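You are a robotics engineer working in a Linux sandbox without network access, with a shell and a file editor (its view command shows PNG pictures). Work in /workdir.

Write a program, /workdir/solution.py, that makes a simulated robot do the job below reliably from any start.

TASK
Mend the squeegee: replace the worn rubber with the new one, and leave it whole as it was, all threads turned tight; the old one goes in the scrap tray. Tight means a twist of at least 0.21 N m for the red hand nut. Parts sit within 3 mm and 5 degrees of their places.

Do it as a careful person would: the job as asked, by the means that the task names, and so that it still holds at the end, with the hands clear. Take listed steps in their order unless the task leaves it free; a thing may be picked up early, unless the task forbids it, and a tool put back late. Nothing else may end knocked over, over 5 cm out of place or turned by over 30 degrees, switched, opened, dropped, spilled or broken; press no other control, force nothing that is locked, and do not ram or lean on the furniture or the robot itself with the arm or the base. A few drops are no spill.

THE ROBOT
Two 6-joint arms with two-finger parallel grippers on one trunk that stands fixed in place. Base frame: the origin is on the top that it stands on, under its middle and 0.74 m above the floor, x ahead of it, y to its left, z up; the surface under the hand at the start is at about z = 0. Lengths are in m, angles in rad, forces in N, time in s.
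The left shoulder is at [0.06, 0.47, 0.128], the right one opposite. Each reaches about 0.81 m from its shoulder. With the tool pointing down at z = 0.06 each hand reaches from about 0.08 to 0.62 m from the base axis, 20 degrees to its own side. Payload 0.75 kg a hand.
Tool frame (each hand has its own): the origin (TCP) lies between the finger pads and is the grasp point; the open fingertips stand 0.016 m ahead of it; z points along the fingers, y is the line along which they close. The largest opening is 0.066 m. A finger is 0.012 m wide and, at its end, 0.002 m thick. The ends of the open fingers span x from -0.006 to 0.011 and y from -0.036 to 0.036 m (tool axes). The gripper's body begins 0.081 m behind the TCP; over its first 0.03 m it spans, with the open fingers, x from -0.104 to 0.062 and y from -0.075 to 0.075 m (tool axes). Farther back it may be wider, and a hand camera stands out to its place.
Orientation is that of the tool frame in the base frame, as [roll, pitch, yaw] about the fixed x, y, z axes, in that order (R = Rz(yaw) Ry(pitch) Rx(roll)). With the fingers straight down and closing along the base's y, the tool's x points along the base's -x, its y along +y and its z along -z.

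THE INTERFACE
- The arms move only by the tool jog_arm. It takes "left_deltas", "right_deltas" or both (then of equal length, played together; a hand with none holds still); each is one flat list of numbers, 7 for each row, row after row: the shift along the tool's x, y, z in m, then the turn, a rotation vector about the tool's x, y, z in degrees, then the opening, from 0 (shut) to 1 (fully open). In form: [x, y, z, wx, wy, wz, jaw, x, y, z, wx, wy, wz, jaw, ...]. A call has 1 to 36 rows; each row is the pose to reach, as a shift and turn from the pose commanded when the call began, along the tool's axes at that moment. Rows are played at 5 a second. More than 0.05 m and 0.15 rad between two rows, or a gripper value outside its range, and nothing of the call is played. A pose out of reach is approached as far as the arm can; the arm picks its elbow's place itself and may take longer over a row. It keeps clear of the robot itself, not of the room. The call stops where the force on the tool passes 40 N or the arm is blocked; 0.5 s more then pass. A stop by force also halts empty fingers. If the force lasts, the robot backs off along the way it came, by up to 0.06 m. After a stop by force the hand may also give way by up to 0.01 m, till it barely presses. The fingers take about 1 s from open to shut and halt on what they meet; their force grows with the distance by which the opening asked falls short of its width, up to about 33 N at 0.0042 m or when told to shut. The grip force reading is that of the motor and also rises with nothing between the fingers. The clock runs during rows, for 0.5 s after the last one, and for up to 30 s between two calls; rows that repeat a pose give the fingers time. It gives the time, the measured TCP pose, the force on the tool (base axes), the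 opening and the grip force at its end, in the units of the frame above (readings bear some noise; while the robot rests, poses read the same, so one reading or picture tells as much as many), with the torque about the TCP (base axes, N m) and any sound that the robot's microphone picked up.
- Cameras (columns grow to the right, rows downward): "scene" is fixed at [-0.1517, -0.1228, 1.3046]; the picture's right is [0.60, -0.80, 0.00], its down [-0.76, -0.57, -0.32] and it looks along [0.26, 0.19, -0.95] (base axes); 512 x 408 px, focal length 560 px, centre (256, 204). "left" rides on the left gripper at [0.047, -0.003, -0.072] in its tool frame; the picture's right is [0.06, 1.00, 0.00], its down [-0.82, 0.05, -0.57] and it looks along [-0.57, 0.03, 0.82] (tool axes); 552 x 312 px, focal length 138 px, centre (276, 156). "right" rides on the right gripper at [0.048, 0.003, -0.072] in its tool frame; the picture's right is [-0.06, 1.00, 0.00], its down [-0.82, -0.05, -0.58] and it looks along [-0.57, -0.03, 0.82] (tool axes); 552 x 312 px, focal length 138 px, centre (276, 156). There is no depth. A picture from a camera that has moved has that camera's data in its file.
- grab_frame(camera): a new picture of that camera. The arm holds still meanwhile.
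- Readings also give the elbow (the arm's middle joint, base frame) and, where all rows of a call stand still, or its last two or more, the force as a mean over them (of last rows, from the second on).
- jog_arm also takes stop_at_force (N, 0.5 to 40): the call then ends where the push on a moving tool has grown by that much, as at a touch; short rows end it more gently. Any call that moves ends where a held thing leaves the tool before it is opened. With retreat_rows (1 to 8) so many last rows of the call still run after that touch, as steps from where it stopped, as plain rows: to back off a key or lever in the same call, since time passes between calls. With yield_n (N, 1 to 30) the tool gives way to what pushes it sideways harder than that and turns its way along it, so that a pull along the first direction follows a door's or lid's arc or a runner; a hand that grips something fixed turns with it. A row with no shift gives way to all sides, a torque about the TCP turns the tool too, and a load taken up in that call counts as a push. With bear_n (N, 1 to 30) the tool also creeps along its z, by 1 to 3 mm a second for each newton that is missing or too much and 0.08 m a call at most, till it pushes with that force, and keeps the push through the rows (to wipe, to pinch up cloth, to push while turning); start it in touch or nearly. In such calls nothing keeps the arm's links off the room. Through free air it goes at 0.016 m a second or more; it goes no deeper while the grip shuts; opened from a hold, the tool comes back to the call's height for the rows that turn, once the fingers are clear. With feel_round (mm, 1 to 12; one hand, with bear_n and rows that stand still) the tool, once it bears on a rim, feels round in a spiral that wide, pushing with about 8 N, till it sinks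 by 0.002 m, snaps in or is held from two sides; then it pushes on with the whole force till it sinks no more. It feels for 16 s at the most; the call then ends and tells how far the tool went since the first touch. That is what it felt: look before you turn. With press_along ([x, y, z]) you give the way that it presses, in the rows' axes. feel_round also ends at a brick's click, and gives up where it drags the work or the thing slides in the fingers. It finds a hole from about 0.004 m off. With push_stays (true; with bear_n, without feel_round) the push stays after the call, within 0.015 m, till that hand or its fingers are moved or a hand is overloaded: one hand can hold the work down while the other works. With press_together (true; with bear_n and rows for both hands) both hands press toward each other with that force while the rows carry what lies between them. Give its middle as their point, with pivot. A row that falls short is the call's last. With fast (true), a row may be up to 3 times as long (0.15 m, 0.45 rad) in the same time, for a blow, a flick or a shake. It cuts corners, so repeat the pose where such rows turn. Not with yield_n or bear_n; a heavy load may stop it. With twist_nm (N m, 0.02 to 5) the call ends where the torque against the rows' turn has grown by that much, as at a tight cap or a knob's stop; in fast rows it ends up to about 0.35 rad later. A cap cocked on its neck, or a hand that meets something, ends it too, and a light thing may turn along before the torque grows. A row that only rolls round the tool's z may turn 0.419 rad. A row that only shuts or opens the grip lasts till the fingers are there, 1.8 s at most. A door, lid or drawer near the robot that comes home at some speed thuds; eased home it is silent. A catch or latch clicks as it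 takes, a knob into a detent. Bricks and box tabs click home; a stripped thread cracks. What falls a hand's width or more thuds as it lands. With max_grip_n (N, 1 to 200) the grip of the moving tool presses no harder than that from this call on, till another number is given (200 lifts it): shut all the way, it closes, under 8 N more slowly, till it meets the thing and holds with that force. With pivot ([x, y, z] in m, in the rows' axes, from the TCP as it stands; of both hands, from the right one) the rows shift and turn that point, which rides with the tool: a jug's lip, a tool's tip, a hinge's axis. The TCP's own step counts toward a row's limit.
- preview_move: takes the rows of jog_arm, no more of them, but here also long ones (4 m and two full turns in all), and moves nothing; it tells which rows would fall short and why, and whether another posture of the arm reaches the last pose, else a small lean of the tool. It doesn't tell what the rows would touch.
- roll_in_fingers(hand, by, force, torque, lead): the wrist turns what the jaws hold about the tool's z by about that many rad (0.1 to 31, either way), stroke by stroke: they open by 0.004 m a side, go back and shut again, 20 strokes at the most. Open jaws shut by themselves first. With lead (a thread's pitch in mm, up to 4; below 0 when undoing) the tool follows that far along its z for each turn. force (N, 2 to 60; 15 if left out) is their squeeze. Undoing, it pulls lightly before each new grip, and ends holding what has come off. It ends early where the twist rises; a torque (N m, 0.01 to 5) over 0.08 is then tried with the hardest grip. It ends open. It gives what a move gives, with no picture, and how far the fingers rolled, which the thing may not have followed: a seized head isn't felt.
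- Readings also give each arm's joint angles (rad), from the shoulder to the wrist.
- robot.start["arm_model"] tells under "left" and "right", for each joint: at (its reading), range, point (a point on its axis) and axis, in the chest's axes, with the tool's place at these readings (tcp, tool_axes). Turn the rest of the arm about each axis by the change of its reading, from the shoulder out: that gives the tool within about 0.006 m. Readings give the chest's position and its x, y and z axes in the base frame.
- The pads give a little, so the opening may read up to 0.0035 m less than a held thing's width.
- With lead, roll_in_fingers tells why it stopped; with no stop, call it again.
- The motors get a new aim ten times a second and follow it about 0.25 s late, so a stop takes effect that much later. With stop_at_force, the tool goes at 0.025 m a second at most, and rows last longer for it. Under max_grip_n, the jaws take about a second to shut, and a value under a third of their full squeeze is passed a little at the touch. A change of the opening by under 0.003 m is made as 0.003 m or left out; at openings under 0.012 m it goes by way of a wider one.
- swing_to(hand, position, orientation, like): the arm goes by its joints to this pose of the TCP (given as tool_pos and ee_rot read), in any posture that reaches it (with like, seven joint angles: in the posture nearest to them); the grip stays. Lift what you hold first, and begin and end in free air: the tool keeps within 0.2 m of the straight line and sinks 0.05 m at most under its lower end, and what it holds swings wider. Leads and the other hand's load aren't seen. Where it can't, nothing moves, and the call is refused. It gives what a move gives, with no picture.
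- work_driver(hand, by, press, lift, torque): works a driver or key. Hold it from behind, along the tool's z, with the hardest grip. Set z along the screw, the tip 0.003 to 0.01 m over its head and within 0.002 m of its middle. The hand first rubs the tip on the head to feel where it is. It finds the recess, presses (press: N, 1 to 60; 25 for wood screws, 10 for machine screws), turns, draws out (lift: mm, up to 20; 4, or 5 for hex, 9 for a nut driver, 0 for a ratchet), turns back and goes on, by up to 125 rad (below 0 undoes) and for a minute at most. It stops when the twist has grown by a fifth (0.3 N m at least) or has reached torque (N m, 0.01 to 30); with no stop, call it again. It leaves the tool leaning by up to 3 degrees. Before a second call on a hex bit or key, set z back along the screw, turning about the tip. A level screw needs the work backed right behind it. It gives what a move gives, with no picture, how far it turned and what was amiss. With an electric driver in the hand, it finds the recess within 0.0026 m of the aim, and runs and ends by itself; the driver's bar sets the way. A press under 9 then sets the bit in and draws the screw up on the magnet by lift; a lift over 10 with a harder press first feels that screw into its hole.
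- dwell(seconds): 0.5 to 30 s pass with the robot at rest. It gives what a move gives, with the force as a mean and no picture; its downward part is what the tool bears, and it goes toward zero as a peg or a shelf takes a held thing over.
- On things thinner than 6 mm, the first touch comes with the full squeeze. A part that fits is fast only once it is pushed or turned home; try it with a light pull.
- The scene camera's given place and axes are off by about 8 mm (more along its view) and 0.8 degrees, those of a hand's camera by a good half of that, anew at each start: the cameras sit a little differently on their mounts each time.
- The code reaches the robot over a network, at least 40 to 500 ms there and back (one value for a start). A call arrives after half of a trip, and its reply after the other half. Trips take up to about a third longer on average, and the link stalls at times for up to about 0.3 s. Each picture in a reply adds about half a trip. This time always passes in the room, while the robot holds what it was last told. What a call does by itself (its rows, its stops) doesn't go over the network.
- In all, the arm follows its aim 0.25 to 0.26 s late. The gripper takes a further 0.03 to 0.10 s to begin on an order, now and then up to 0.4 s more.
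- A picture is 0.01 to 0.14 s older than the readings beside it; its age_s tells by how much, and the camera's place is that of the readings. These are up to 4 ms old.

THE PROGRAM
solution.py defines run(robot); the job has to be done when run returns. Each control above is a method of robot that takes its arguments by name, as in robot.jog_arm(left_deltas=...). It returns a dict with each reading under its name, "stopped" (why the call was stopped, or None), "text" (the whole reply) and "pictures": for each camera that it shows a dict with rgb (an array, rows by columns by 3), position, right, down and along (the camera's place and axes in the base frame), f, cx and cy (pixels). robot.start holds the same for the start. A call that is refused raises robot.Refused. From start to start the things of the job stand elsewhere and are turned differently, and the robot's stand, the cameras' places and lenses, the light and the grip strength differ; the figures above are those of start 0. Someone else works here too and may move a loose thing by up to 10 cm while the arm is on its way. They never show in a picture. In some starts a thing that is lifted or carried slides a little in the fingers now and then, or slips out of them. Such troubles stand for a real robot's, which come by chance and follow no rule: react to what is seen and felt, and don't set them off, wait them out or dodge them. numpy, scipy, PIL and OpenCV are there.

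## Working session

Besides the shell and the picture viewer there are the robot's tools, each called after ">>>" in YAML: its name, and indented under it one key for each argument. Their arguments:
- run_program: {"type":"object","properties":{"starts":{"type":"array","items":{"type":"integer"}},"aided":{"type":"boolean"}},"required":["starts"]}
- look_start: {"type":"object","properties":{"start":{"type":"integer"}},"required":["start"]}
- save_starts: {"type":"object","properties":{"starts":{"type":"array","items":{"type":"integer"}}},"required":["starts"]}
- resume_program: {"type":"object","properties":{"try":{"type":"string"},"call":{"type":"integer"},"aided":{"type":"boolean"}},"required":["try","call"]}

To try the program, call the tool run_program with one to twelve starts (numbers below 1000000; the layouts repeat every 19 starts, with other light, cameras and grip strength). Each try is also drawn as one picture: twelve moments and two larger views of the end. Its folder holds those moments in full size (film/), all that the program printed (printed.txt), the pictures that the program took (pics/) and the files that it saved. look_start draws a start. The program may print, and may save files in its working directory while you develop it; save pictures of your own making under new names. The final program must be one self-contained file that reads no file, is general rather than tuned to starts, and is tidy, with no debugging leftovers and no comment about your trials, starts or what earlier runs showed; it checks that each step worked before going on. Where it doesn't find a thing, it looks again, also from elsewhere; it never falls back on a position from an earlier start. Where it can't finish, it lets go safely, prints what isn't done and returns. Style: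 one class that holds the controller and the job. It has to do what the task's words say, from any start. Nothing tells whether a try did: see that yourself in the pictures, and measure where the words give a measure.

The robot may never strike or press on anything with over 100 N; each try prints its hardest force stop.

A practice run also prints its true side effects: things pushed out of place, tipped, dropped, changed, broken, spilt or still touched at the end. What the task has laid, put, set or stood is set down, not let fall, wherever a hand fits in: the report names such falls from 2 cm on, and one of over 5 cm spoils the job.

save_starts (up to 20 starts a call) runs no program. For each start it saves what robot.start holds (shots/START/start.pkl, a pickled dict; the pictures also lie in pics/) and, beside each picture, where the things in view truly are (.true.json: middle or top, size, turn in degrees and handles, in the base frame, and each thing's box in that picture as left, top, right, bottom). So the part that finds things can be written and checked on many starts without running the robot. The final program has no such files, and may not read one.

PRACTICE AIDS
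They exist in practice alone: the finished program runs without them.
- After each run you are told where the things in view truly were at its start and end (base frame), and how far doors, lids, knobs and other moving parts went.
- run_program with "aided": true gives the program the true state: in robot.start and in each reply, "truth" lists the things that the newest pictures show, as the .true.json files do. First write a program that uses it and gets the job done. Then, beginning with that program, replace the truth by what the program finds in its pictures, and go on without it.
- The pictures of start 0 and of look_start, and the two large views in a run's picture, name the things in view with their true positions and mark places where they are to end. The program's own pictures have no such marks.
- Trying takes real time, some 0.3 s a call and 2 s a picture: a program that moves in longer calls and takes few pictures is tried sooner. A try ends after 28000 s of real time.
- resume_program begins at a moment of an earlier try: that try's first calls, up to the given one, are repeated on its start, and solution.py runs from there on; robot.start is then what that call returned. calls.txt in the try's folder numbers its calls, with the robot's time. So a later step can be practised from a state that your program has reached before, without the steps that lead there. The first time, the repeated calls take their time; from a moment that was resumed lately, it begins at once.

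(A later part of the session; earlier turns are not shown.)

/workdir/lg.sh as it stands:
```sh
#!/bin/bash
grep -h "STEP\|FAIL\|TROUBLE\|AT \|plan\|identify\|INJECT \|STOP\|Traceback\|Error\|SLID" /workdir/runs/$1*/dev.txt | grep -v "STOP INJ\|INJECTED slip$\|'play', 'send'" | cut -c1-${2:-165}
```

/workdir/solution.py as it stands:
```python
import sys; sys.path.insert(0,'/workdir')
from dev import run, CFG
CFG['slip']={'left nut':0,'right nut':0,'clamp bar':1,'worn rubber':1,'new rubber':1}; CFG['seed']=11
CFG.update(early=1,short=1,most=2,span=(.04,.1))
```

>>> run_program:
  starts: [500,501,502,503,504,505,506,507,508,509,510,511]
  aided: true

```text
start 500: the program ran to its end; ended at 955 s after 612 calls; force stops 0; side effects: none; picture: runs/046_start500/film.png
truly, at the start (base frame, m): new rubber middle [0.162, -0.225, 0.005], turned -111.0 degrees; clamp bar middle [0.28, 0.1, 0.035], turned -90.0 degrees; red hand nut middle [0.28, 0.155, 0.049], turned -90.0 degrees; red hand nut middle [0.28, 0.045, 0.049], turned -90.0 degrees; worn rubber middle [0.268, 0.1, 0.025], turned -90.0 degrees; scrap tray top [0.285, 0.401, 0.004], turned -81.0 degrees; squeegee handle middle [0.31, 0.1, 0.032], turned -90.0 degrees; scrap tray middle [0.285, 0.401, 0.015], turned -81.0 degrees; leaflet middle [0.55, 0.021, 0.133], turned -79.0 degrees
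truly, at the end (base frame, m): new rubber middle [0.268, 0.102, 0.025], turned -90.0 degrees; clamp bar middle [0.28, 0.1, 0.035], turned -90.0 degrees; red hand nut middle [0.159, -0.018, 0.008], turned -108.0 degrees; red hand nut middle [0.13, 0.036, 0.008], turned -99.0 degrees; worn rubber middle [0.286, 0.4, 0.009], turned -81.0 degrees; scrap tray top [0.287, 0.4, 0.004], turned -81.0 degrees; scrap tray middle [0.287, 0.4, 0.015], turned -81.0 degrees; squeegee handle middle [0.31, 0.101, 0.032], turned -90.0 degrees
Not done: nuts (cut short)
Not done: nuts (cut short)
The squeegee is mended.
injected {'clamp bar': 2, 'worn rubber': 2, 'new rubber': 2} twists [] slips 6

start 501: the program ran to its end; ended at 1109 s after 724 calls; force stops 0; side effects: none; picture: runs/046_start501/film.png
truly, at the start (base frame, m): new rubber middle [0.174, -0.112, 0.005], turned -84.0 degrees; clamp bar middle [0.28, -0.1, 0.035], turned -90.0 degrees; red hand nut middle [0.28, -0.045, 0.049], turned -90.0 degrees; red hand nut middle [0.28, -0.155, 0.049], turned -90.0 degrees; worn rubber middle [0.268, -0.1, 0.025], turned -90.0 degrees; scrap tray top [0.198, 0.174, 0.004], turned -95.0 degrees; leaflet middle [0.511, -0.057, 0.133], turned -100.0 degrees; squeegee handle middle [0.31, -0.1, 0.032], turned -90.0 degrees; scrap tray middle [0.198, 0.174, 0.015], turned -95.0 degrees
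truly, at the end (base frame, m): new rubber middle [0.269, -0.098, 0.025], turned -90.0 degrees; clamp bar middle [0.282, -0.098, 0.035], turned -90.0 degrees; red hand nut middle [0.285, -0.318, 0.008], turned -109.0 degrees; red hand nut middle [0.184, -0.3, 0.008], turned -115.0 degrees; worn rubber middle [0.21, 0.21, 0.009], turned 88.0 degrees; scrap tray top [0.208, 0.212, 0.004], turned -92.0 degrees; scrap tray middle [0.208, 0.212, 0.015], turned -92.0 degrees; squeegee handle middle [0.311, -0.099, 0.032], turned -90.0 degrees; leaflet middle [0.511, -0.057, 0.133], turned -100.0 degrees
TROUBLE scrap worn rubber: the tray is not where it was
Not done: nuts (cut short)
Not done: nuts (cut short)
The squeegee is mended.
injected {'clamp bar': 2, 'worn rubber': 2, 'new rubber': 2} twists [] slips 6

start 502: the program ran to its end; ended at 1054 s after 658 calls; force stops 0; side effects: none; picture: runs/046_start502/film.png
truly, at the start (base frame, m): new rubber middle [0.331, -0.478, 0.005], turned 129.0 degrees; clamp bar middle [0.28, -0.1, 0.035], turned -90.0 degrees; red hand nut middle [0.28, -0.045, 0.049], turned -90.0 degrees; red hand nut middle [0.28, -0.155, 0.049], turned -90.0 degrees; worn rubber middle [0.268, -0.1, 0.025], turned -90.0 degrees; scrap tray top [0.376, 0.221, 0.004], turned -96.0 degrees; squeegee handle middle [0.31, -0.1, 0.032], turned -90.0 degrees; scrap tray middle [0.376, 0.221, 0.015], turned -96.0 degrees; leaflet middle [0.601, -0.238, 0.133], turned -109.0 degrees
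truly, at the end (base frame, m): new rubber middle [0.27, -0.099, 0.025], turned -90.0 degrees; clamp bar middle [0.281, -0.099, 0.035], turned -90.0 degrees; red hand nut middle [0.161, 0.057, 0.008], turned -69.0 degrees; red hand nut middle [0.282, -0.299, 0.008], turned -109.0 degrees; worn rubber middle [0.377, 0.22, 0.009], turned 84.0 degrees; scrap tray top [0.376, 0.221, 0.004], turned -96.0 degrees; scrap tray middle [0.376, 0.221, 0.015], turned -96.0 degrees; squeegee handle middle [0.311, -0.099, 0.032], turned -90.0 degrees; leaflet middle [0.601, -0.238, 0.133], turned -109.0 degrees
Not done: nuts (cut short)
Not done: nuts (cut short)
The squeegee is mended.
injected {'clamp bar': 2, 'worn rubber': 2, 'new rubber': 2} twists [] slips 6

start 503: the program ran to its end; ended at 961 s after 616 calls; force stops 0; side effects: none; picture: runs/046_start503/film.png
truly, at the start (base frame, m): new rubber middle [0.361, -0.394, 0.005], turned -21.0 degrees; clamp bar middle [0.28, -0.1, 0.035], turned -90.0 degrees; red hand nut middle [0.28, -0.045, 0.049], turned -90.0 degrees; red hand nut middle [0.28, -0.155, 0.049], turned -90.0 degrees; worn rubber middle [0.268, -0.1, 0.025], turned -90.0 degrees; scrap tray top [0.173, 0.181, 0.004], turned -87.0 degrees; squeegee handle middle [0.31, -0.1, 0.032], turned -90.0 degrees; leaflet middle [0.539, -0.075, 0.133], turned -77.0 degrees; scrap tray middle [0.173, 0.181, 0.015], turned -87.0 degrees
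truly, at the end (base frame, m): new rubber middle [0.268, -0.099, 0.025], turned -90.0 degrees; clamp bar middle [0.28, -0.099, 0.035], turned -90.0 degrees; red hand nut middle [0.169, 0.0, 0.008], turned -79.0 degrees; red hand nut middle [0.203, -0.318, 0.008], turned -118.0 degrees; worn rubber middle [0.174, 0.187, 0.009], turned 93.0 degrees; scrap tray top [0.173, 0.181, 0.004], turned -87.0 degrees; scrap tray middle [0.173, 0.181, 0.015], turned -87.0 degrees; squeegee handle middle [0.309, -0.099, 0.032], turned -90.0 degrees; leaflet middle [0.539, -0.075, 0.133], turned -77.0 degrees
Not done: nuts (cut short)
Not done: nuts (cut short)
The squeegee is mended.
injected {'clamp bar': 2, 'worn rubber': 2, 'new rubber': 2} twists [] slips 6

start 504: the program ran to its end; ended at 1209 s after 630 calls; force stops 0; side effects: none; picture: runs/046_start504/film.png
truly, at the start (base frame, m): new rubber middle [0.151, -0.163, 0.005], turned -101.0 degrees; clamp bar middle [0.28, 0.0, 0.035], turned -90.0 degrees; red hand nut middle [0.28, 0.055, 0.049], turned -90.0 degrees; red hand nut middle [0.28, -0.055, 0.049], turned -90.0 degrees; worn rubber middle [0.268, 0.0, 0.025], turned -90.0 degrees; scrap tray top [0.217, 0.304, 0.004], turned -105.0 degrees; squeegee handle middle [0.31, 0.0, 0.032], turned -90.0 degrees; leaflet middle [0.573, 0.03, 0.133], turned -94.0 degrees; scrap tray middle [0.217, 0.304, 0.015], turned -105.0 degrees
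truly, at the end (base frame, m): new rubber middle [0.269, 0.0, 0.025], turned -90.0 degrees; clamp bar middle [0.282, 0.0, 0.035], turned -90.0 degrees; red hand nut middle [0.171, 0.112, 0.008], turned -118.0 degrees; red hand nut middle [0.283, -0.222, 0.008], turned -110.0 degrees; worn rubber middle [0.215, 0.304, 0.009], turned -104.0 degrees; scrap tray top [0.216, 0.305, 0.004], turned -104.0 degrees; scrap tray middle [0.216, 0.305, 0.015], turned -104.0 degrees; squeegee handle middle [0.311, 0.0, 0.032], turned -90.0 degrees
Not done: nuts (cut short)
Not done: nuts (cut short)
The squeegee is mended.
injected {'clamp bar': 2, 'worn rubber': 2, 'new rubber': 2} twists [] slips 6

start 505: the program ran to its end; ended at 1063 s after 599 calls; force stops 0; side effects: none; picture: runs/046_start505/film.png
truly, at the start (base frame, m): new rubber middle [0.191, -0.219, 0.005], turned -125.0 degrees; clamp bar middle [0.28, 0.1, 0.035], turned -90.0 degrees; red hand nut middle [0.28, 0.155, 0.049], turned -90.0 degrees; red hand nut middle [0.28, 0.045, 0.049], turned -90.0 degrees; worn rubber middle [0.268, 0.1, 0.025], turned -90.0 degrees; scrap tray top [0.322, 0.396, 0.004], turned -76.0 degrees; squeegee handle middle [0.31, 0.1, 0.032], turned -90.0 degrees; scrap tray middle [0.322, 0.396, 0.015], turned -76.0 degrees; leaflet middle [0.578, 0.0, 0.133], turned -75.0 degrees
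truly, at the end (base frame, m): new rubber middle [0.27, 0.102, 0.025], turned -90.0 degrees; clamp bar middle [0.282, 0.1, 0.035], turned -90.0 degrees; red hand nut middle [0.202, 0.319, 0.008], turned -65.0 degrees; red hand nut middle [0.162, -0.039, 0.008], turned -113.0 degrees; worn rubber middle [0.323, 0.395, 0.009], turned -76.0 degrees; scrap tray top [0.323, 0.396, 0.004], turned -76.0 degrees; scrap tray middle [0.323, 0.396, 0.015], turned -76.0 degrees; squeegee handle middle [0.311, 0.101, 0.032], turned -90.0 degrees
Not done: nuts (cut short)
Not done: nuts (cut short)
The squeegee is mended.
injected {'clamp bar': 2, 'worn rubber': 2, 'new rubber': 2} twists [] slips 6

start 506: the program ran to its end; ended at 1379 s after 810 calls; force stops 0; side effects: none; picture: runs/046_start506/film.png
truly, at the start (base frame, m): new rubber middle [0.164, -0.279, 0.005], turned -180.0 degrees; clamp bar middle [0.28, -0.1, 0.035], turned -90.0 degrees; red hand nut middle [0.28, -0.045, 0.049], turned -90.0 degrees; red hand nut middle [0.28, -0.155, 0.049], turned -90.0 degrees; worn rubber middle [0.268, -0.1, 0.025], turned -90.0 degrees; scrap tray top [0.35, 0.194, 0.004], turned -96.0 degrees; squeegee handle middle [0.31, -0.1, 0.032], turned -90.0 degrees; scrap tray middle [0.35, 0.194, 0.015], turned -96.0 degrees; leaflet middle [0.571, -0.05, 0.133], turned -102.0 degrees
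truly, at the end (base frame, m): new rubber middle [0.27, -0.098, 0.025], turned -90.0 degrees; clamp bar middle [0.281, -0.098, 0.035], turned -90.0 degrees; red hand nut middle [0.064, -0.161, 0.008], turned -110.0 degrees; red hand nut middle [0.324, -0.379, 0.008], turned -118.0 degrees; worn rubber middle [0.351, 0.194, 0.009], turned 84.0 degrees; scrap tray top [0.351, 0.194, 0.004], turned -96.0 degrees; scrap tray middle [0.351, 0.194, 0.015], turned -96.0 degrees; squeegee handle middle [0.311, -0.099, 0.032], turned -90.0 degrees
TROUBLE scrap worn rubber: the fingers met something beside the worn rubber
Not done: nuts (cut short)
Not done: nuts (cut short)
The squeegee is mended.
injected {'clamp bar': 2, 'worn rubber': 2, 'new rubber': 2} twists [] slips 8

start 507: the program ran to its end; ended at 927 s after 656 calls; force stops 0; side effects: none; picture: runs/046_start507/film.png
truly, at the start (base frame, m): new rubber middle [0.265, -0.263, 0.005], turned -47.0 degrees; clamp bar middle [0.28, 0.0, 0.035], turned -90.0 degrees; red hand nut middle [0.28, 0.055, 0.049], turned -90.0 degrees; red hand nut middle [0.28, -0.055, 0.049], turned -90.0 degrees; worn rubber middle [0.268, 0.0, 0.025], turned -90.0 degrees; scrap tray top [0.325, 0.341, 0.004], turned -117.0 degrees; squeegee handle middle [0.31, 0.0, 0.032], turned -90.0 degrees; leaflet middle [0.558, -0.124, 0.133], turned -89.0 degrees; scrap tray middle [0.325, 0.341, 0.015], turned -117.0 degrees
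truly, at the end (base frame, m): new rubber middle [0.267, 0.002, 0.025], turned -90.0 degrees; clamp bar middle [0.28, 0.002, 0.035], turned -90.0 degrees; red hand nut middle [0.177, 0.178, 0.008], turned -111.0 degrees; red hand nut middle [0.076, -0.179, 0.008], turned -68.0 degrees; worn rubber middle [0.325, 0.343, 0.009], turned 63.0 degrees; scrap tray top [0.325, 0.341, 0.004], turned -117.0 degrees; scrap tray middle [0.325, 0.341, 0.015], turned -117.0 degrees; leaflet middle [0.558, -0.124, 0.133], turned -89.0 degrees; squeegee handle middle [0.309, 0.001, 0.032], turned -90.0 degrees
Not done: nuts (cut short)
Not done: nuts (cut short)
The squeegee is mended.
injected {'clamp bar': 2, 'worn rubber': 2, 'new rubber': 2} twists [] slips 6

start 508: the program ran to its end; ended at 936 s after 625 calls; force stops 0; side effects: none; picture: runs/046_start508/film.png
truly, at the start (base frame, m): new rubber middle [0.069, -0.261, 0.005], turned -152.0 degrees; clamp bar middle [0.28, -0.1, 0.035], turned -90.0 degrees; red hand nut middle [0.28, -0.045, 0.049], turned -90.0 degrees; red hand nut middle [0.28, -0.155, 0.049], turned -90.0 degrees; worn rubber middle [0.268, -0.1, 0.025], turned -90.0 degrees; scrap tray top [0.329, 0.204, 0.004], turned -95.0 degrees; squeegee handle middle [0.31, -0.1, 0.032], turned -90.0 degrees; scrap tray middle [0.329, 0.204, 0.015], turned -95.0 degrees; leaflet middle [0.529, -0.081, 0.133], turned -94.0 degrees
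truly, at the end (base frame, m): new rubber middle [0.268, -0.099, 0.025], turned -90.0 degrees; clamp bar middle [0.281, -0.098, 0.035], turned -90.0 degrees; red hand nut middle [0.268, -0.321, 0.008], turned -109.0 degrees; red hand nut middle [0.188, -0.302, 0.008], turned -119.0 degrees; worn rubber middle [0.328, 0.204, 0.009], turned -94.0 degrees; scrap tray top [0.33, 0.203, 0.004], turned -95.0 degrees; scrap tray middle [0.33, 0.203, 0.015], turned -95.0 degrees; squeegee handle middle [0.31, -0.099, 0.032], turned -90.0 degrees; leaflet middle [0.529, -0.081, 0.133], turned -94.0 degrees
Not done: nuts (cut short)
Not done: nuts (cut short)
The squeegee is mended.
injected {'clamp bar': 2, 'worn rubber': 2, 'new rubber': 2} twists [] slips 6

start 509: the program ran to its end; ended at 1642 s after 984 calls; force stops 0; side effects: none; picture: runs/046_start509/film.png
truly, at the start (base frame, m): new rubber middle [0.394, -0.336, 0.005], turned -22.0 degrees; clamp bar middle [0.28, 0.0, 0.035], turned -90.0 degrees; red hand nut middle [0.28, 0.055, 0.049], turned -90.0 degrees; red hand nut middle [0.28, -0.055, 0.049], turned -90.0 degrees; worn rubber middle [0.268, 0.0, 0.025], turned -90.0 degrees; scrap tray top [0.257, 0.283, 0.004], turned -72.0 degrees; squeegee handle middle [0.31, 0.0, 0.032], turned -90.0 degrees; scrap tray middle [0.257, 0.283, 0.015], turned -72.0 degrees; leaflet middle [0.538, 0.103, 0.133], turned -70.0 degrees
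truly, at the end (base frame, m): new rubber middle [0.268, 0.001, 0.025], turned -90.0 degrees; clamp bar middle [0.279, 0.001, 0.035], turned -90.0 degrees; red hand nut middle [0.121, 0.192, 0.008], turned -109.0 degrees; red hand nut middle [0.185, -0.204, 0.008], turned -112.0 degrees; worn rubber middle [0.261, 0.281, 0.009], turned -72.0 degrees; scrap tray top [0.259, 0.281, 0.004], turned -72.0 degrees; scrap tray middle [0.259, 0.281, 0.015], turned -72.0 degrees; leaflet middle [0.538, 0.103, 0.133], turned -70.0 degrees; squeegee handle middle [0.31, 0.001, 0.032], turned -90.0 degrees
TROUBLE scrap worn rubber: the fingers met something beside the worn rubber
TROUBLE scrap worn rubber: the fingers met something beside the worn rubber
Not done: nuts (cut short)
Not done: nuts (cut short)
The squeegee is mended.
injected {'clamp bar': 2, 'worn rubber': 2, 'new rubber': 2} twists [] slips 6

start 510: the program ran to its end; ended at 978 s after 635 calls; force stops 0; side effects: none; picture: runs/046_start510/film.png
truly, at the start (base frame, m): new rubber middle [0.223, -0.274, 0.005], turned -132.0 degrees; clamp bar middle [0.23, 0.05, 0.035], turned -90.0 degrees; red hand nut middle [0.23, 0.105, 0.049], turned -90.0 degrees; red hand nut middle [0.23, -0.005, 0.049], turned -90.0 degrees; worn rubber middle [0.218, 0.05, 0.025], turned -90.0 degrees; scrap tray top [0.253, 0.386, 0.004], turned -116.0 degrees; leaflet middle [0.503, -0.042, 0.133], turned -106.0 degrees; squeegee handle middle [0.26, 0.05, 0.032], turned -90.0 degrees; scrap tray middle [0.253, 0.386, 0.015], turned -116.0 degrees
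truly, at the end (base frame, m): new rubber middle [0.219, 0.051, 0.025], turned -90.0 degrees; clamp bar middle [0.231, 0.049, 0.035], turned -90.0 degrees; red hand nut middle [0.32, 0.24, 0.008], turned -117.0 degrees; red hand nut middle [0.123, -0.142, 0.008], turned -62.0 degrees; worn rubber middle [0.253, 0.388, 0.009], turned 64.0 degrees; scrap tray top [0.253, 0.386, 0.004], turned -116.0 degrees; scrap tray middle [0.253, 0.386, 0.015], turned -116.0 degrees; squeegee handle middle [0.26, 0.05, 0.032], turned -90.0 degrees; leaflet middle [0.503, -0.042, 0.133], turned -106.0 degrees
Not done: nuts (cut short)
Not done: nuts (cut short)
The squeegee is mended.
injected {'clamp bar': 2, 'worn rubber': 2, 'new rubber': 2} twists [] slips 6

start 511: the program ran to its end; ended at 1016 s after 695 calls; force stops 0; side effects: none; picture: runs/046_start511/film.png
truly, at the start (base frame, m): new rubber middle [0.36, -0.32, 0.005], turned -8.0 degrees; clamp bar middle [0.23, -0.05, 0.035], turned -90.0 degrees; red hand nut middle [0.23, 0.005, 0.049], turned -90.0 degrees; red hand nut middle [0.23, -0.105, 0.049], turned -90.0 degrees; worn rubber middle [0.218, -0.05, 0.025], turned -90.0 degrees; scrap tray top [0.266, 0.261, 0.004], turned -84.0 degrees; squeegee handle middle [0.26, -0.05, 0.032], turned -90.0 degrees; leaflet middle [0.528, 0.03, 0.133], turned -88.0 degrees; scrap tray middle [0.266, 0.261, 0.015], turned -84.0 degrees
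truly, at the end (base frame, m): new rubber middle [0.218, -0.048, 0.025], turned -90.0 degrees; clamp bar middle [0.229, -0.048, 0.035], turned -90.0 degrees; red hand nut middle [0.123, 0.139, 0.008], turned -106.0 degrees; red hand nut middle [0.203, -0.22, 0.008], turned -120.0 degrees; worn rubber middle [0.265, 0.26, 0.009], turned -84.0 degrees; scrap tray top [0.266, 0.261, 0.004], turned -84.0 degrees; scrap tray middle [0.266, 0.261, 0.015], turned -84.0 degrees; squeegee handle middle [0.259, -0.049, 0.032], turned -90.0 degrees
Not done: nuts (cut short)
Not done: nuts (cut short)
The squeegee is mended.
injected {'clamp bar': 2, 'worn rubber': 2, 'new rubber': 2} twists [] slips 7
```

```bash
cd /workdir; ./lg.sh 046_start501 160 | sed -n '/STEP scrap/,/STEP put_on new/p' | grep -v "AT " | head -32; echo; ./lg.sh 046_start509 160 | sed -n '/STEP scrap/,/STEP put_on new/p' | grep -v "AT \| tray" | head -60
```

```text
#327 t=508 STEP scrap worn rubber
  #331 v077 l identify tray merit 0.96 (0.97/0.96) fits 2 1s [199.2 175.3  15. ] yaw 174 tilt 0 | true [198. 174.  15.] yaw -5 tilt 0
  plan worn rubber to [187.3 176.6   4. ] tilt 0 left tip [-12.    0.    3.3] yaw 89 lean 12 3.5s
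INJECT worn rubber #368 at [272.1 -97.8 100.6] width 0.0
TROUBLE scrap worn rubber: the worn rubber slipped out of the fingers
#369 t=562 STEP scrap worn rubber
  #373 v086 l identify tray merit 0.92 (0.94/0.91) fits 2 2s [198.5 175.   15. ] yaw 174 tilt 0 | true [198. 174.  15.] yaw -5 tilt 0
  #377 v087 r identify worn rubber merit 0.79 (0.91/0.79) fits 15 9s [ 265.  -101.3   40.4] yaw 179 tilt 58 | true [ 267. -100.   41.] yaw -1 tilt 58
  #379 v088 r identify worn rubber merit 0.78 (0.89/0.79) fits 3 2s [ 265.2 -101.1   40.9] yaw -1 tilt 59 | true [ 267. -100.   41.] yaw -1 tilt 58
  #381 v089 r identify worn rubber merit 0.74 (0.86/0.74) fits 3 2s [ 265.3 -101.    41. ] yaw -1 tilt 59 | true [ 267. -100.   41.] yaw -1 tilt 58
  plan worn rubber to [186.9 176.1   4. ] tilt 0 None 0.0s
  plan worn rubber to [ 60. 200.   0.] tilt 0 None 0.0s
  plan worn rubber to [100.  60.   0.] tilt 0 None 0.0s
  plan worn rubber to [ 47.5 200.   10.6] tilt 55 left tip [ 3.  -0.   4.5] yaw -90 lean -29 6.7s
INJECT worn rubber #407 at [ 282.7 -100.    97.8] width 0.0
TROUBLE scrap worn rubber: the worn rubber slipped out of the fingers
#409 t=630 STEP scrap worn rubber
  #413 v096 l identify tray merit 0.96 (0.96/0.96) fits 2 1s [198.5 175.1  15. ] yaw 174 tilt 0 | true [198. 174.  15.] yaw -5 tilt 0
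  #416 v097 r identify worn rubber merit 0.78 (0.84/0.84) fits 14 14s [266.3 -99.7  41. ] yaw -1 tilt 61 | true [268. -99.  41.] yaw 0 tilt 62
  #418 v098 r identify worn rubber merit 0.75 (0.82/0.81) fits 16 7s [266.1 -99.9  40.8] yaw -1 tilt 62 | true [268. -99.  41.] yaw 0 tilt 62
  #420 v099 r identify worn rubber merit 0.72 (0.79/0.77) fits 14 10s [ 266.2 -100.4   41.3] yaw -0 tilt 62 | true [268. -99.  41.] yaw 0 tilt 62
  plan worn rubber to [186.8 176.3   4. ] tilt 0 None 0.0s
  plan worn rubber to [ 60. 200.   0.] tilt 0 None 0.1s
  plan worn rubber to [100.  60.   0.] tilt 0 None 0.1s
  plan worn rubber to [ 47.5 200.   10.6] tilt 55 left tip [1.7 0.  4.5] yaw 90 lean 20 8.4s
  #484 v111 l identify worn rubber merit 0.44 (0.75/0.25) fits 3 17s [ 37.4 201.3  23.2] yaw -179 tilt 66 | true [ 27. 198.   5.] yaw 182 tilt 0
  #486 v112 l identify worn rubber merit 0.94 (0.94/0.94) fits 6 9s [ 26.5 200.9   4.5] yaw -179 tilt 0 | true [ 27. 198.   5.] yaw 182 tilt 0
  plan worn rubber to [186.8 176.3   4. ] tilt 0 left tip [-12.  -0.   2.] yaw -89 lean -0 0.2s
  #502 t=793 FAIL ['scrap', 'put'] 
TROUBLE scrap worn rubber: the tray is not where it was
#523 t=820 STEP scrap worn rubber
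  #526 v118 l identify tray merit 0.96 (0.97/0.95) fits 3 4s [208.2 212.2  15. ] yaw -2 tilt 0 | true [208. 212.  15.] yaw -2 tilt 0

#360 t=559 STEP scrap worn rubber
  plan worn rubber to [269.4 290.9   4. ] tilt 0 left tip [-12.   0.   2.] yaw -90 lean -0 0.6s
INJECT worn rubber #403 at [270.3  -0.3  92. ] width 0.0
TROUBLE scrap worn rubber: the worn rubber slipped out of the fingers
#405 t=613 STEP scrap worn rubber
  #410 v095 l identify worn rubber merit 0.88 (0.95/0.94) fits 6 3s [265.4   2.7  39.9] yaw -0 tilt 13 | true [268.  -1.  40.] yaw 0 tilt 13
  #412 v096 l identify worn rubber merit 0.87 (0.93/0.93) fits 3 1s [265.8   2.7  39.6] yaw -0 tilt 13 | true [268.  -1.  40.] yaw 0 tilt 13
  #414 v097 l identify worn rubber merit 0.83 (0.92/0.87) fits 3 3s [265.3   2.8  40.2] yaw -0 tilt 14 | true [268.  -1.  40.] yaw 0 tilt 13
  plan worn rubber to [269.9 291.2   4. ] tilt 0 left tip [-12.  -0.   2.] yaw -89 lean -8 0.5s
INJECT worn rubber #437 at [264.6  75.8  96.1] width 0.0
TROUBLE scrap worn rubber: the worn rubber slipped out of the fingers
#438 t=659 STEP scrap worn rubber
  #444 v105 l identify worn rubber merit 0.96 (0.96/0.96) fits 14 9s [214.9  19.9   4.5] yaw -179 tilt 0
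  #446 v106 l identify worn rubber merit 0.96 (0.97/0.95) fits 3 2s [216.3  20.    4.5] yaw -179 tilt 0
  #448 v107 l identify worn rubber merit 0.97 (0.97/0.96) fits 3 1s [216.2  20.3   4.5] yaw -179 tilt 0
  plan worn rubber to [268.9 290.9   4. ] tilt 0 None 4.4s
  plan worn rubber to [ 60. 180.   0.] tilt 0 None 6.4s
  plan worn rubber to [220.  20.   0.] tilt 0 None 7.3s
  plan worn rubber to [ 47.5 180.   10.6] tilt 55 None 3.2s
  plan worn rubber to [207.5  20.   10.6] tilt 55 None 3.9s
  plan worn rubber to [ 62.3 180.   30.3] tilt 55 None 5.5s
  plan worn rubber to [222.3  20.   30.3] tilt 55 None 7.5s
  #448 plan SHOVE worn rubber
  #474 v109 l identify worn rubber merit 0.97 (0.97/0.96) fits 13 10s [216.2 -47.5   4.5] yaw 180 tilt 0
  #478 v110 r identify worn rubber merit 0.96 (0.97/0.95) fits 3 2s [216.3 -47.5   4.5] yaw 180 tilt 0
  plan worn rubber to [268.9 290.9   4. ] tilt 0 None 10.5s
  plan worn rubber to [ 60. 180.   0.] tilt 0 None 14.5s
  plan worn rubber to [220. -40.   0.] tilt 0 None 12.4s
  plan worn rubber to [ 47.5 180.   10.6] tilt 55 None 3.1s
  plan worn rubber to [207.5 -40.   10.6] tilt 55 None 5.1s
  plan worn rubber to [ 62.3 180.   30.3] tilt 55 None 7.4s
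  plan worn rubber to [222.3 -40.   30.3] tilt 55 None 4.4s
  #478 plan SHOVE worn rubber
  #503 v112 r identify worn rubber merit 0.97 (0.97/0.96) fits 12 12s [216.7  20.9   4.5] yaw -179 tilt 0 | true [219.  16.   5.] yaw 1 tilt 180
  #506 v113 l identify worn rubber merit 0.96 (0.97/0.95) fits 3 4s [216.6  21.1   4.5] yaw -179 tilt 0 | true [219.  16.   5.] yaw 1 tilt 180
  plan worn rubber to [268.9 290.9   4. ] tilt 0 None 13.9s
  plan worn rubber to [ 60. 180.   0.] tilt 0 None 12.8s
  plan worn rubber to [220.  20.   0.] tilt 0 None 11.6s
  plan worn rubber to [ 47.5 180.   10.6] tilt 55 None 4.5s
  plan worn rubber to [207.5  20.   10.6] tilt 55 None 5.5s
  plan worn rubber to [ 62.3 180.   30.3] tilt 55 None 4.2s
  plan worn rubber to [222.3  20.   30.3] tilt 55 None 4.8s
  #506 plan SHOVE worn rubber
  #531 v115 l identify worn rubber merit 0.96 (0.96/0.96) fits 14 6s [217.5 -46.7   4.5] yaw 179 tilt 0 | true [221. -51.   5.] yaw 0 tilt 180
  #535 v116 r identify worn rubber merit 0.95 (0.95/0.95) fits 3 1s [217.5 -46.4   4.5] yaw 179 tilt 0 | true [221. -51.   5.] yaw 0 tilt 180
  plan worn rubber to [268.9 290.9   4. ] tilt 0 None 5.3s
  plan worn rubber to [ 60. 180.   0.] tilt 0 None 5.3s
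  plan worn rubber to [220. -40.   0.] tilt 0 None 4.9s
  plan worn rubber to [ 47.5 180.   10.6] tilt 55 None 2.8s
  plan worn rubber to [207.5 -40.   10.6] tilt 55 None 2.5s
  plan worn rubber to [ 62.3 180.   30.3] tilt 55 None 3.0s
  plan worn rubber to [222.3 -40.   30.3] tilt 55 None 2.1s
  #535 plan SHOVE worn rubber
  #562 v118 r identify worn rubber merit 0.96 (0.97/0.95) fits 13 3s [216.9  20.    4.5] yaw -179 tilt 0 | true [220.  15.   5.] yaw 1 tilt 180
  #566 v119 l identify worn rubber merit 0.96 (0.97/0.95) fits 3 1s [217.   19.7   4.5] yaw -179 tilt 0 | true [220.  15.   5.] yaw 1 tilt 180
  plan worn rubber to [268.9 290.9   4. ] tilt 0 None 3.2s
  plan worn rubber to [ 60. 180.   0.] tilt 0 None 3.1s
  plan worn rubber to [220.  20.   0.] tilt 0 None 3.2s
  plan worn rubber to [ 47.5 180.   10.6] tilt 55 None 1.9s
  plan worn rubber to [207.5  20.   10.6] tilt 55 None 2.0s
```

```bash
cd /workdir && cat build.sh && wc -l src/*.py && awk 'length>120' src/*.py && ls
```

```text
#!/bin/bash
# build.sh [final]
cd /workdir && cat src/a_geom.py src/b_vision.py src/c_arm.py src/d_see.py src/e_job.py > mend.py
if [ "$1" = final ]; then cp mend.py solution.py; else printf "import sys; sys.path.insert(0,'/workdir')\nfrom dev import run\n" > solution.py; fi
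python3 -c "import mend"
  247 src/a_geom.py
  191 src/b_vision.py
  296 src/c_arm.py
  284 src/d_see.py
  467 src/e_job.py
 1485 total
__pycache__
build.sh
core.py
ctl.py
dev.py
lab.py
lg.sh
mend.py
montage.py
pics
probe.sh
replay.py
runs
shots
solution.py
src
start0
stress.sh
sub.py
sum.sh
tmp
vis.py
zoom.py
```

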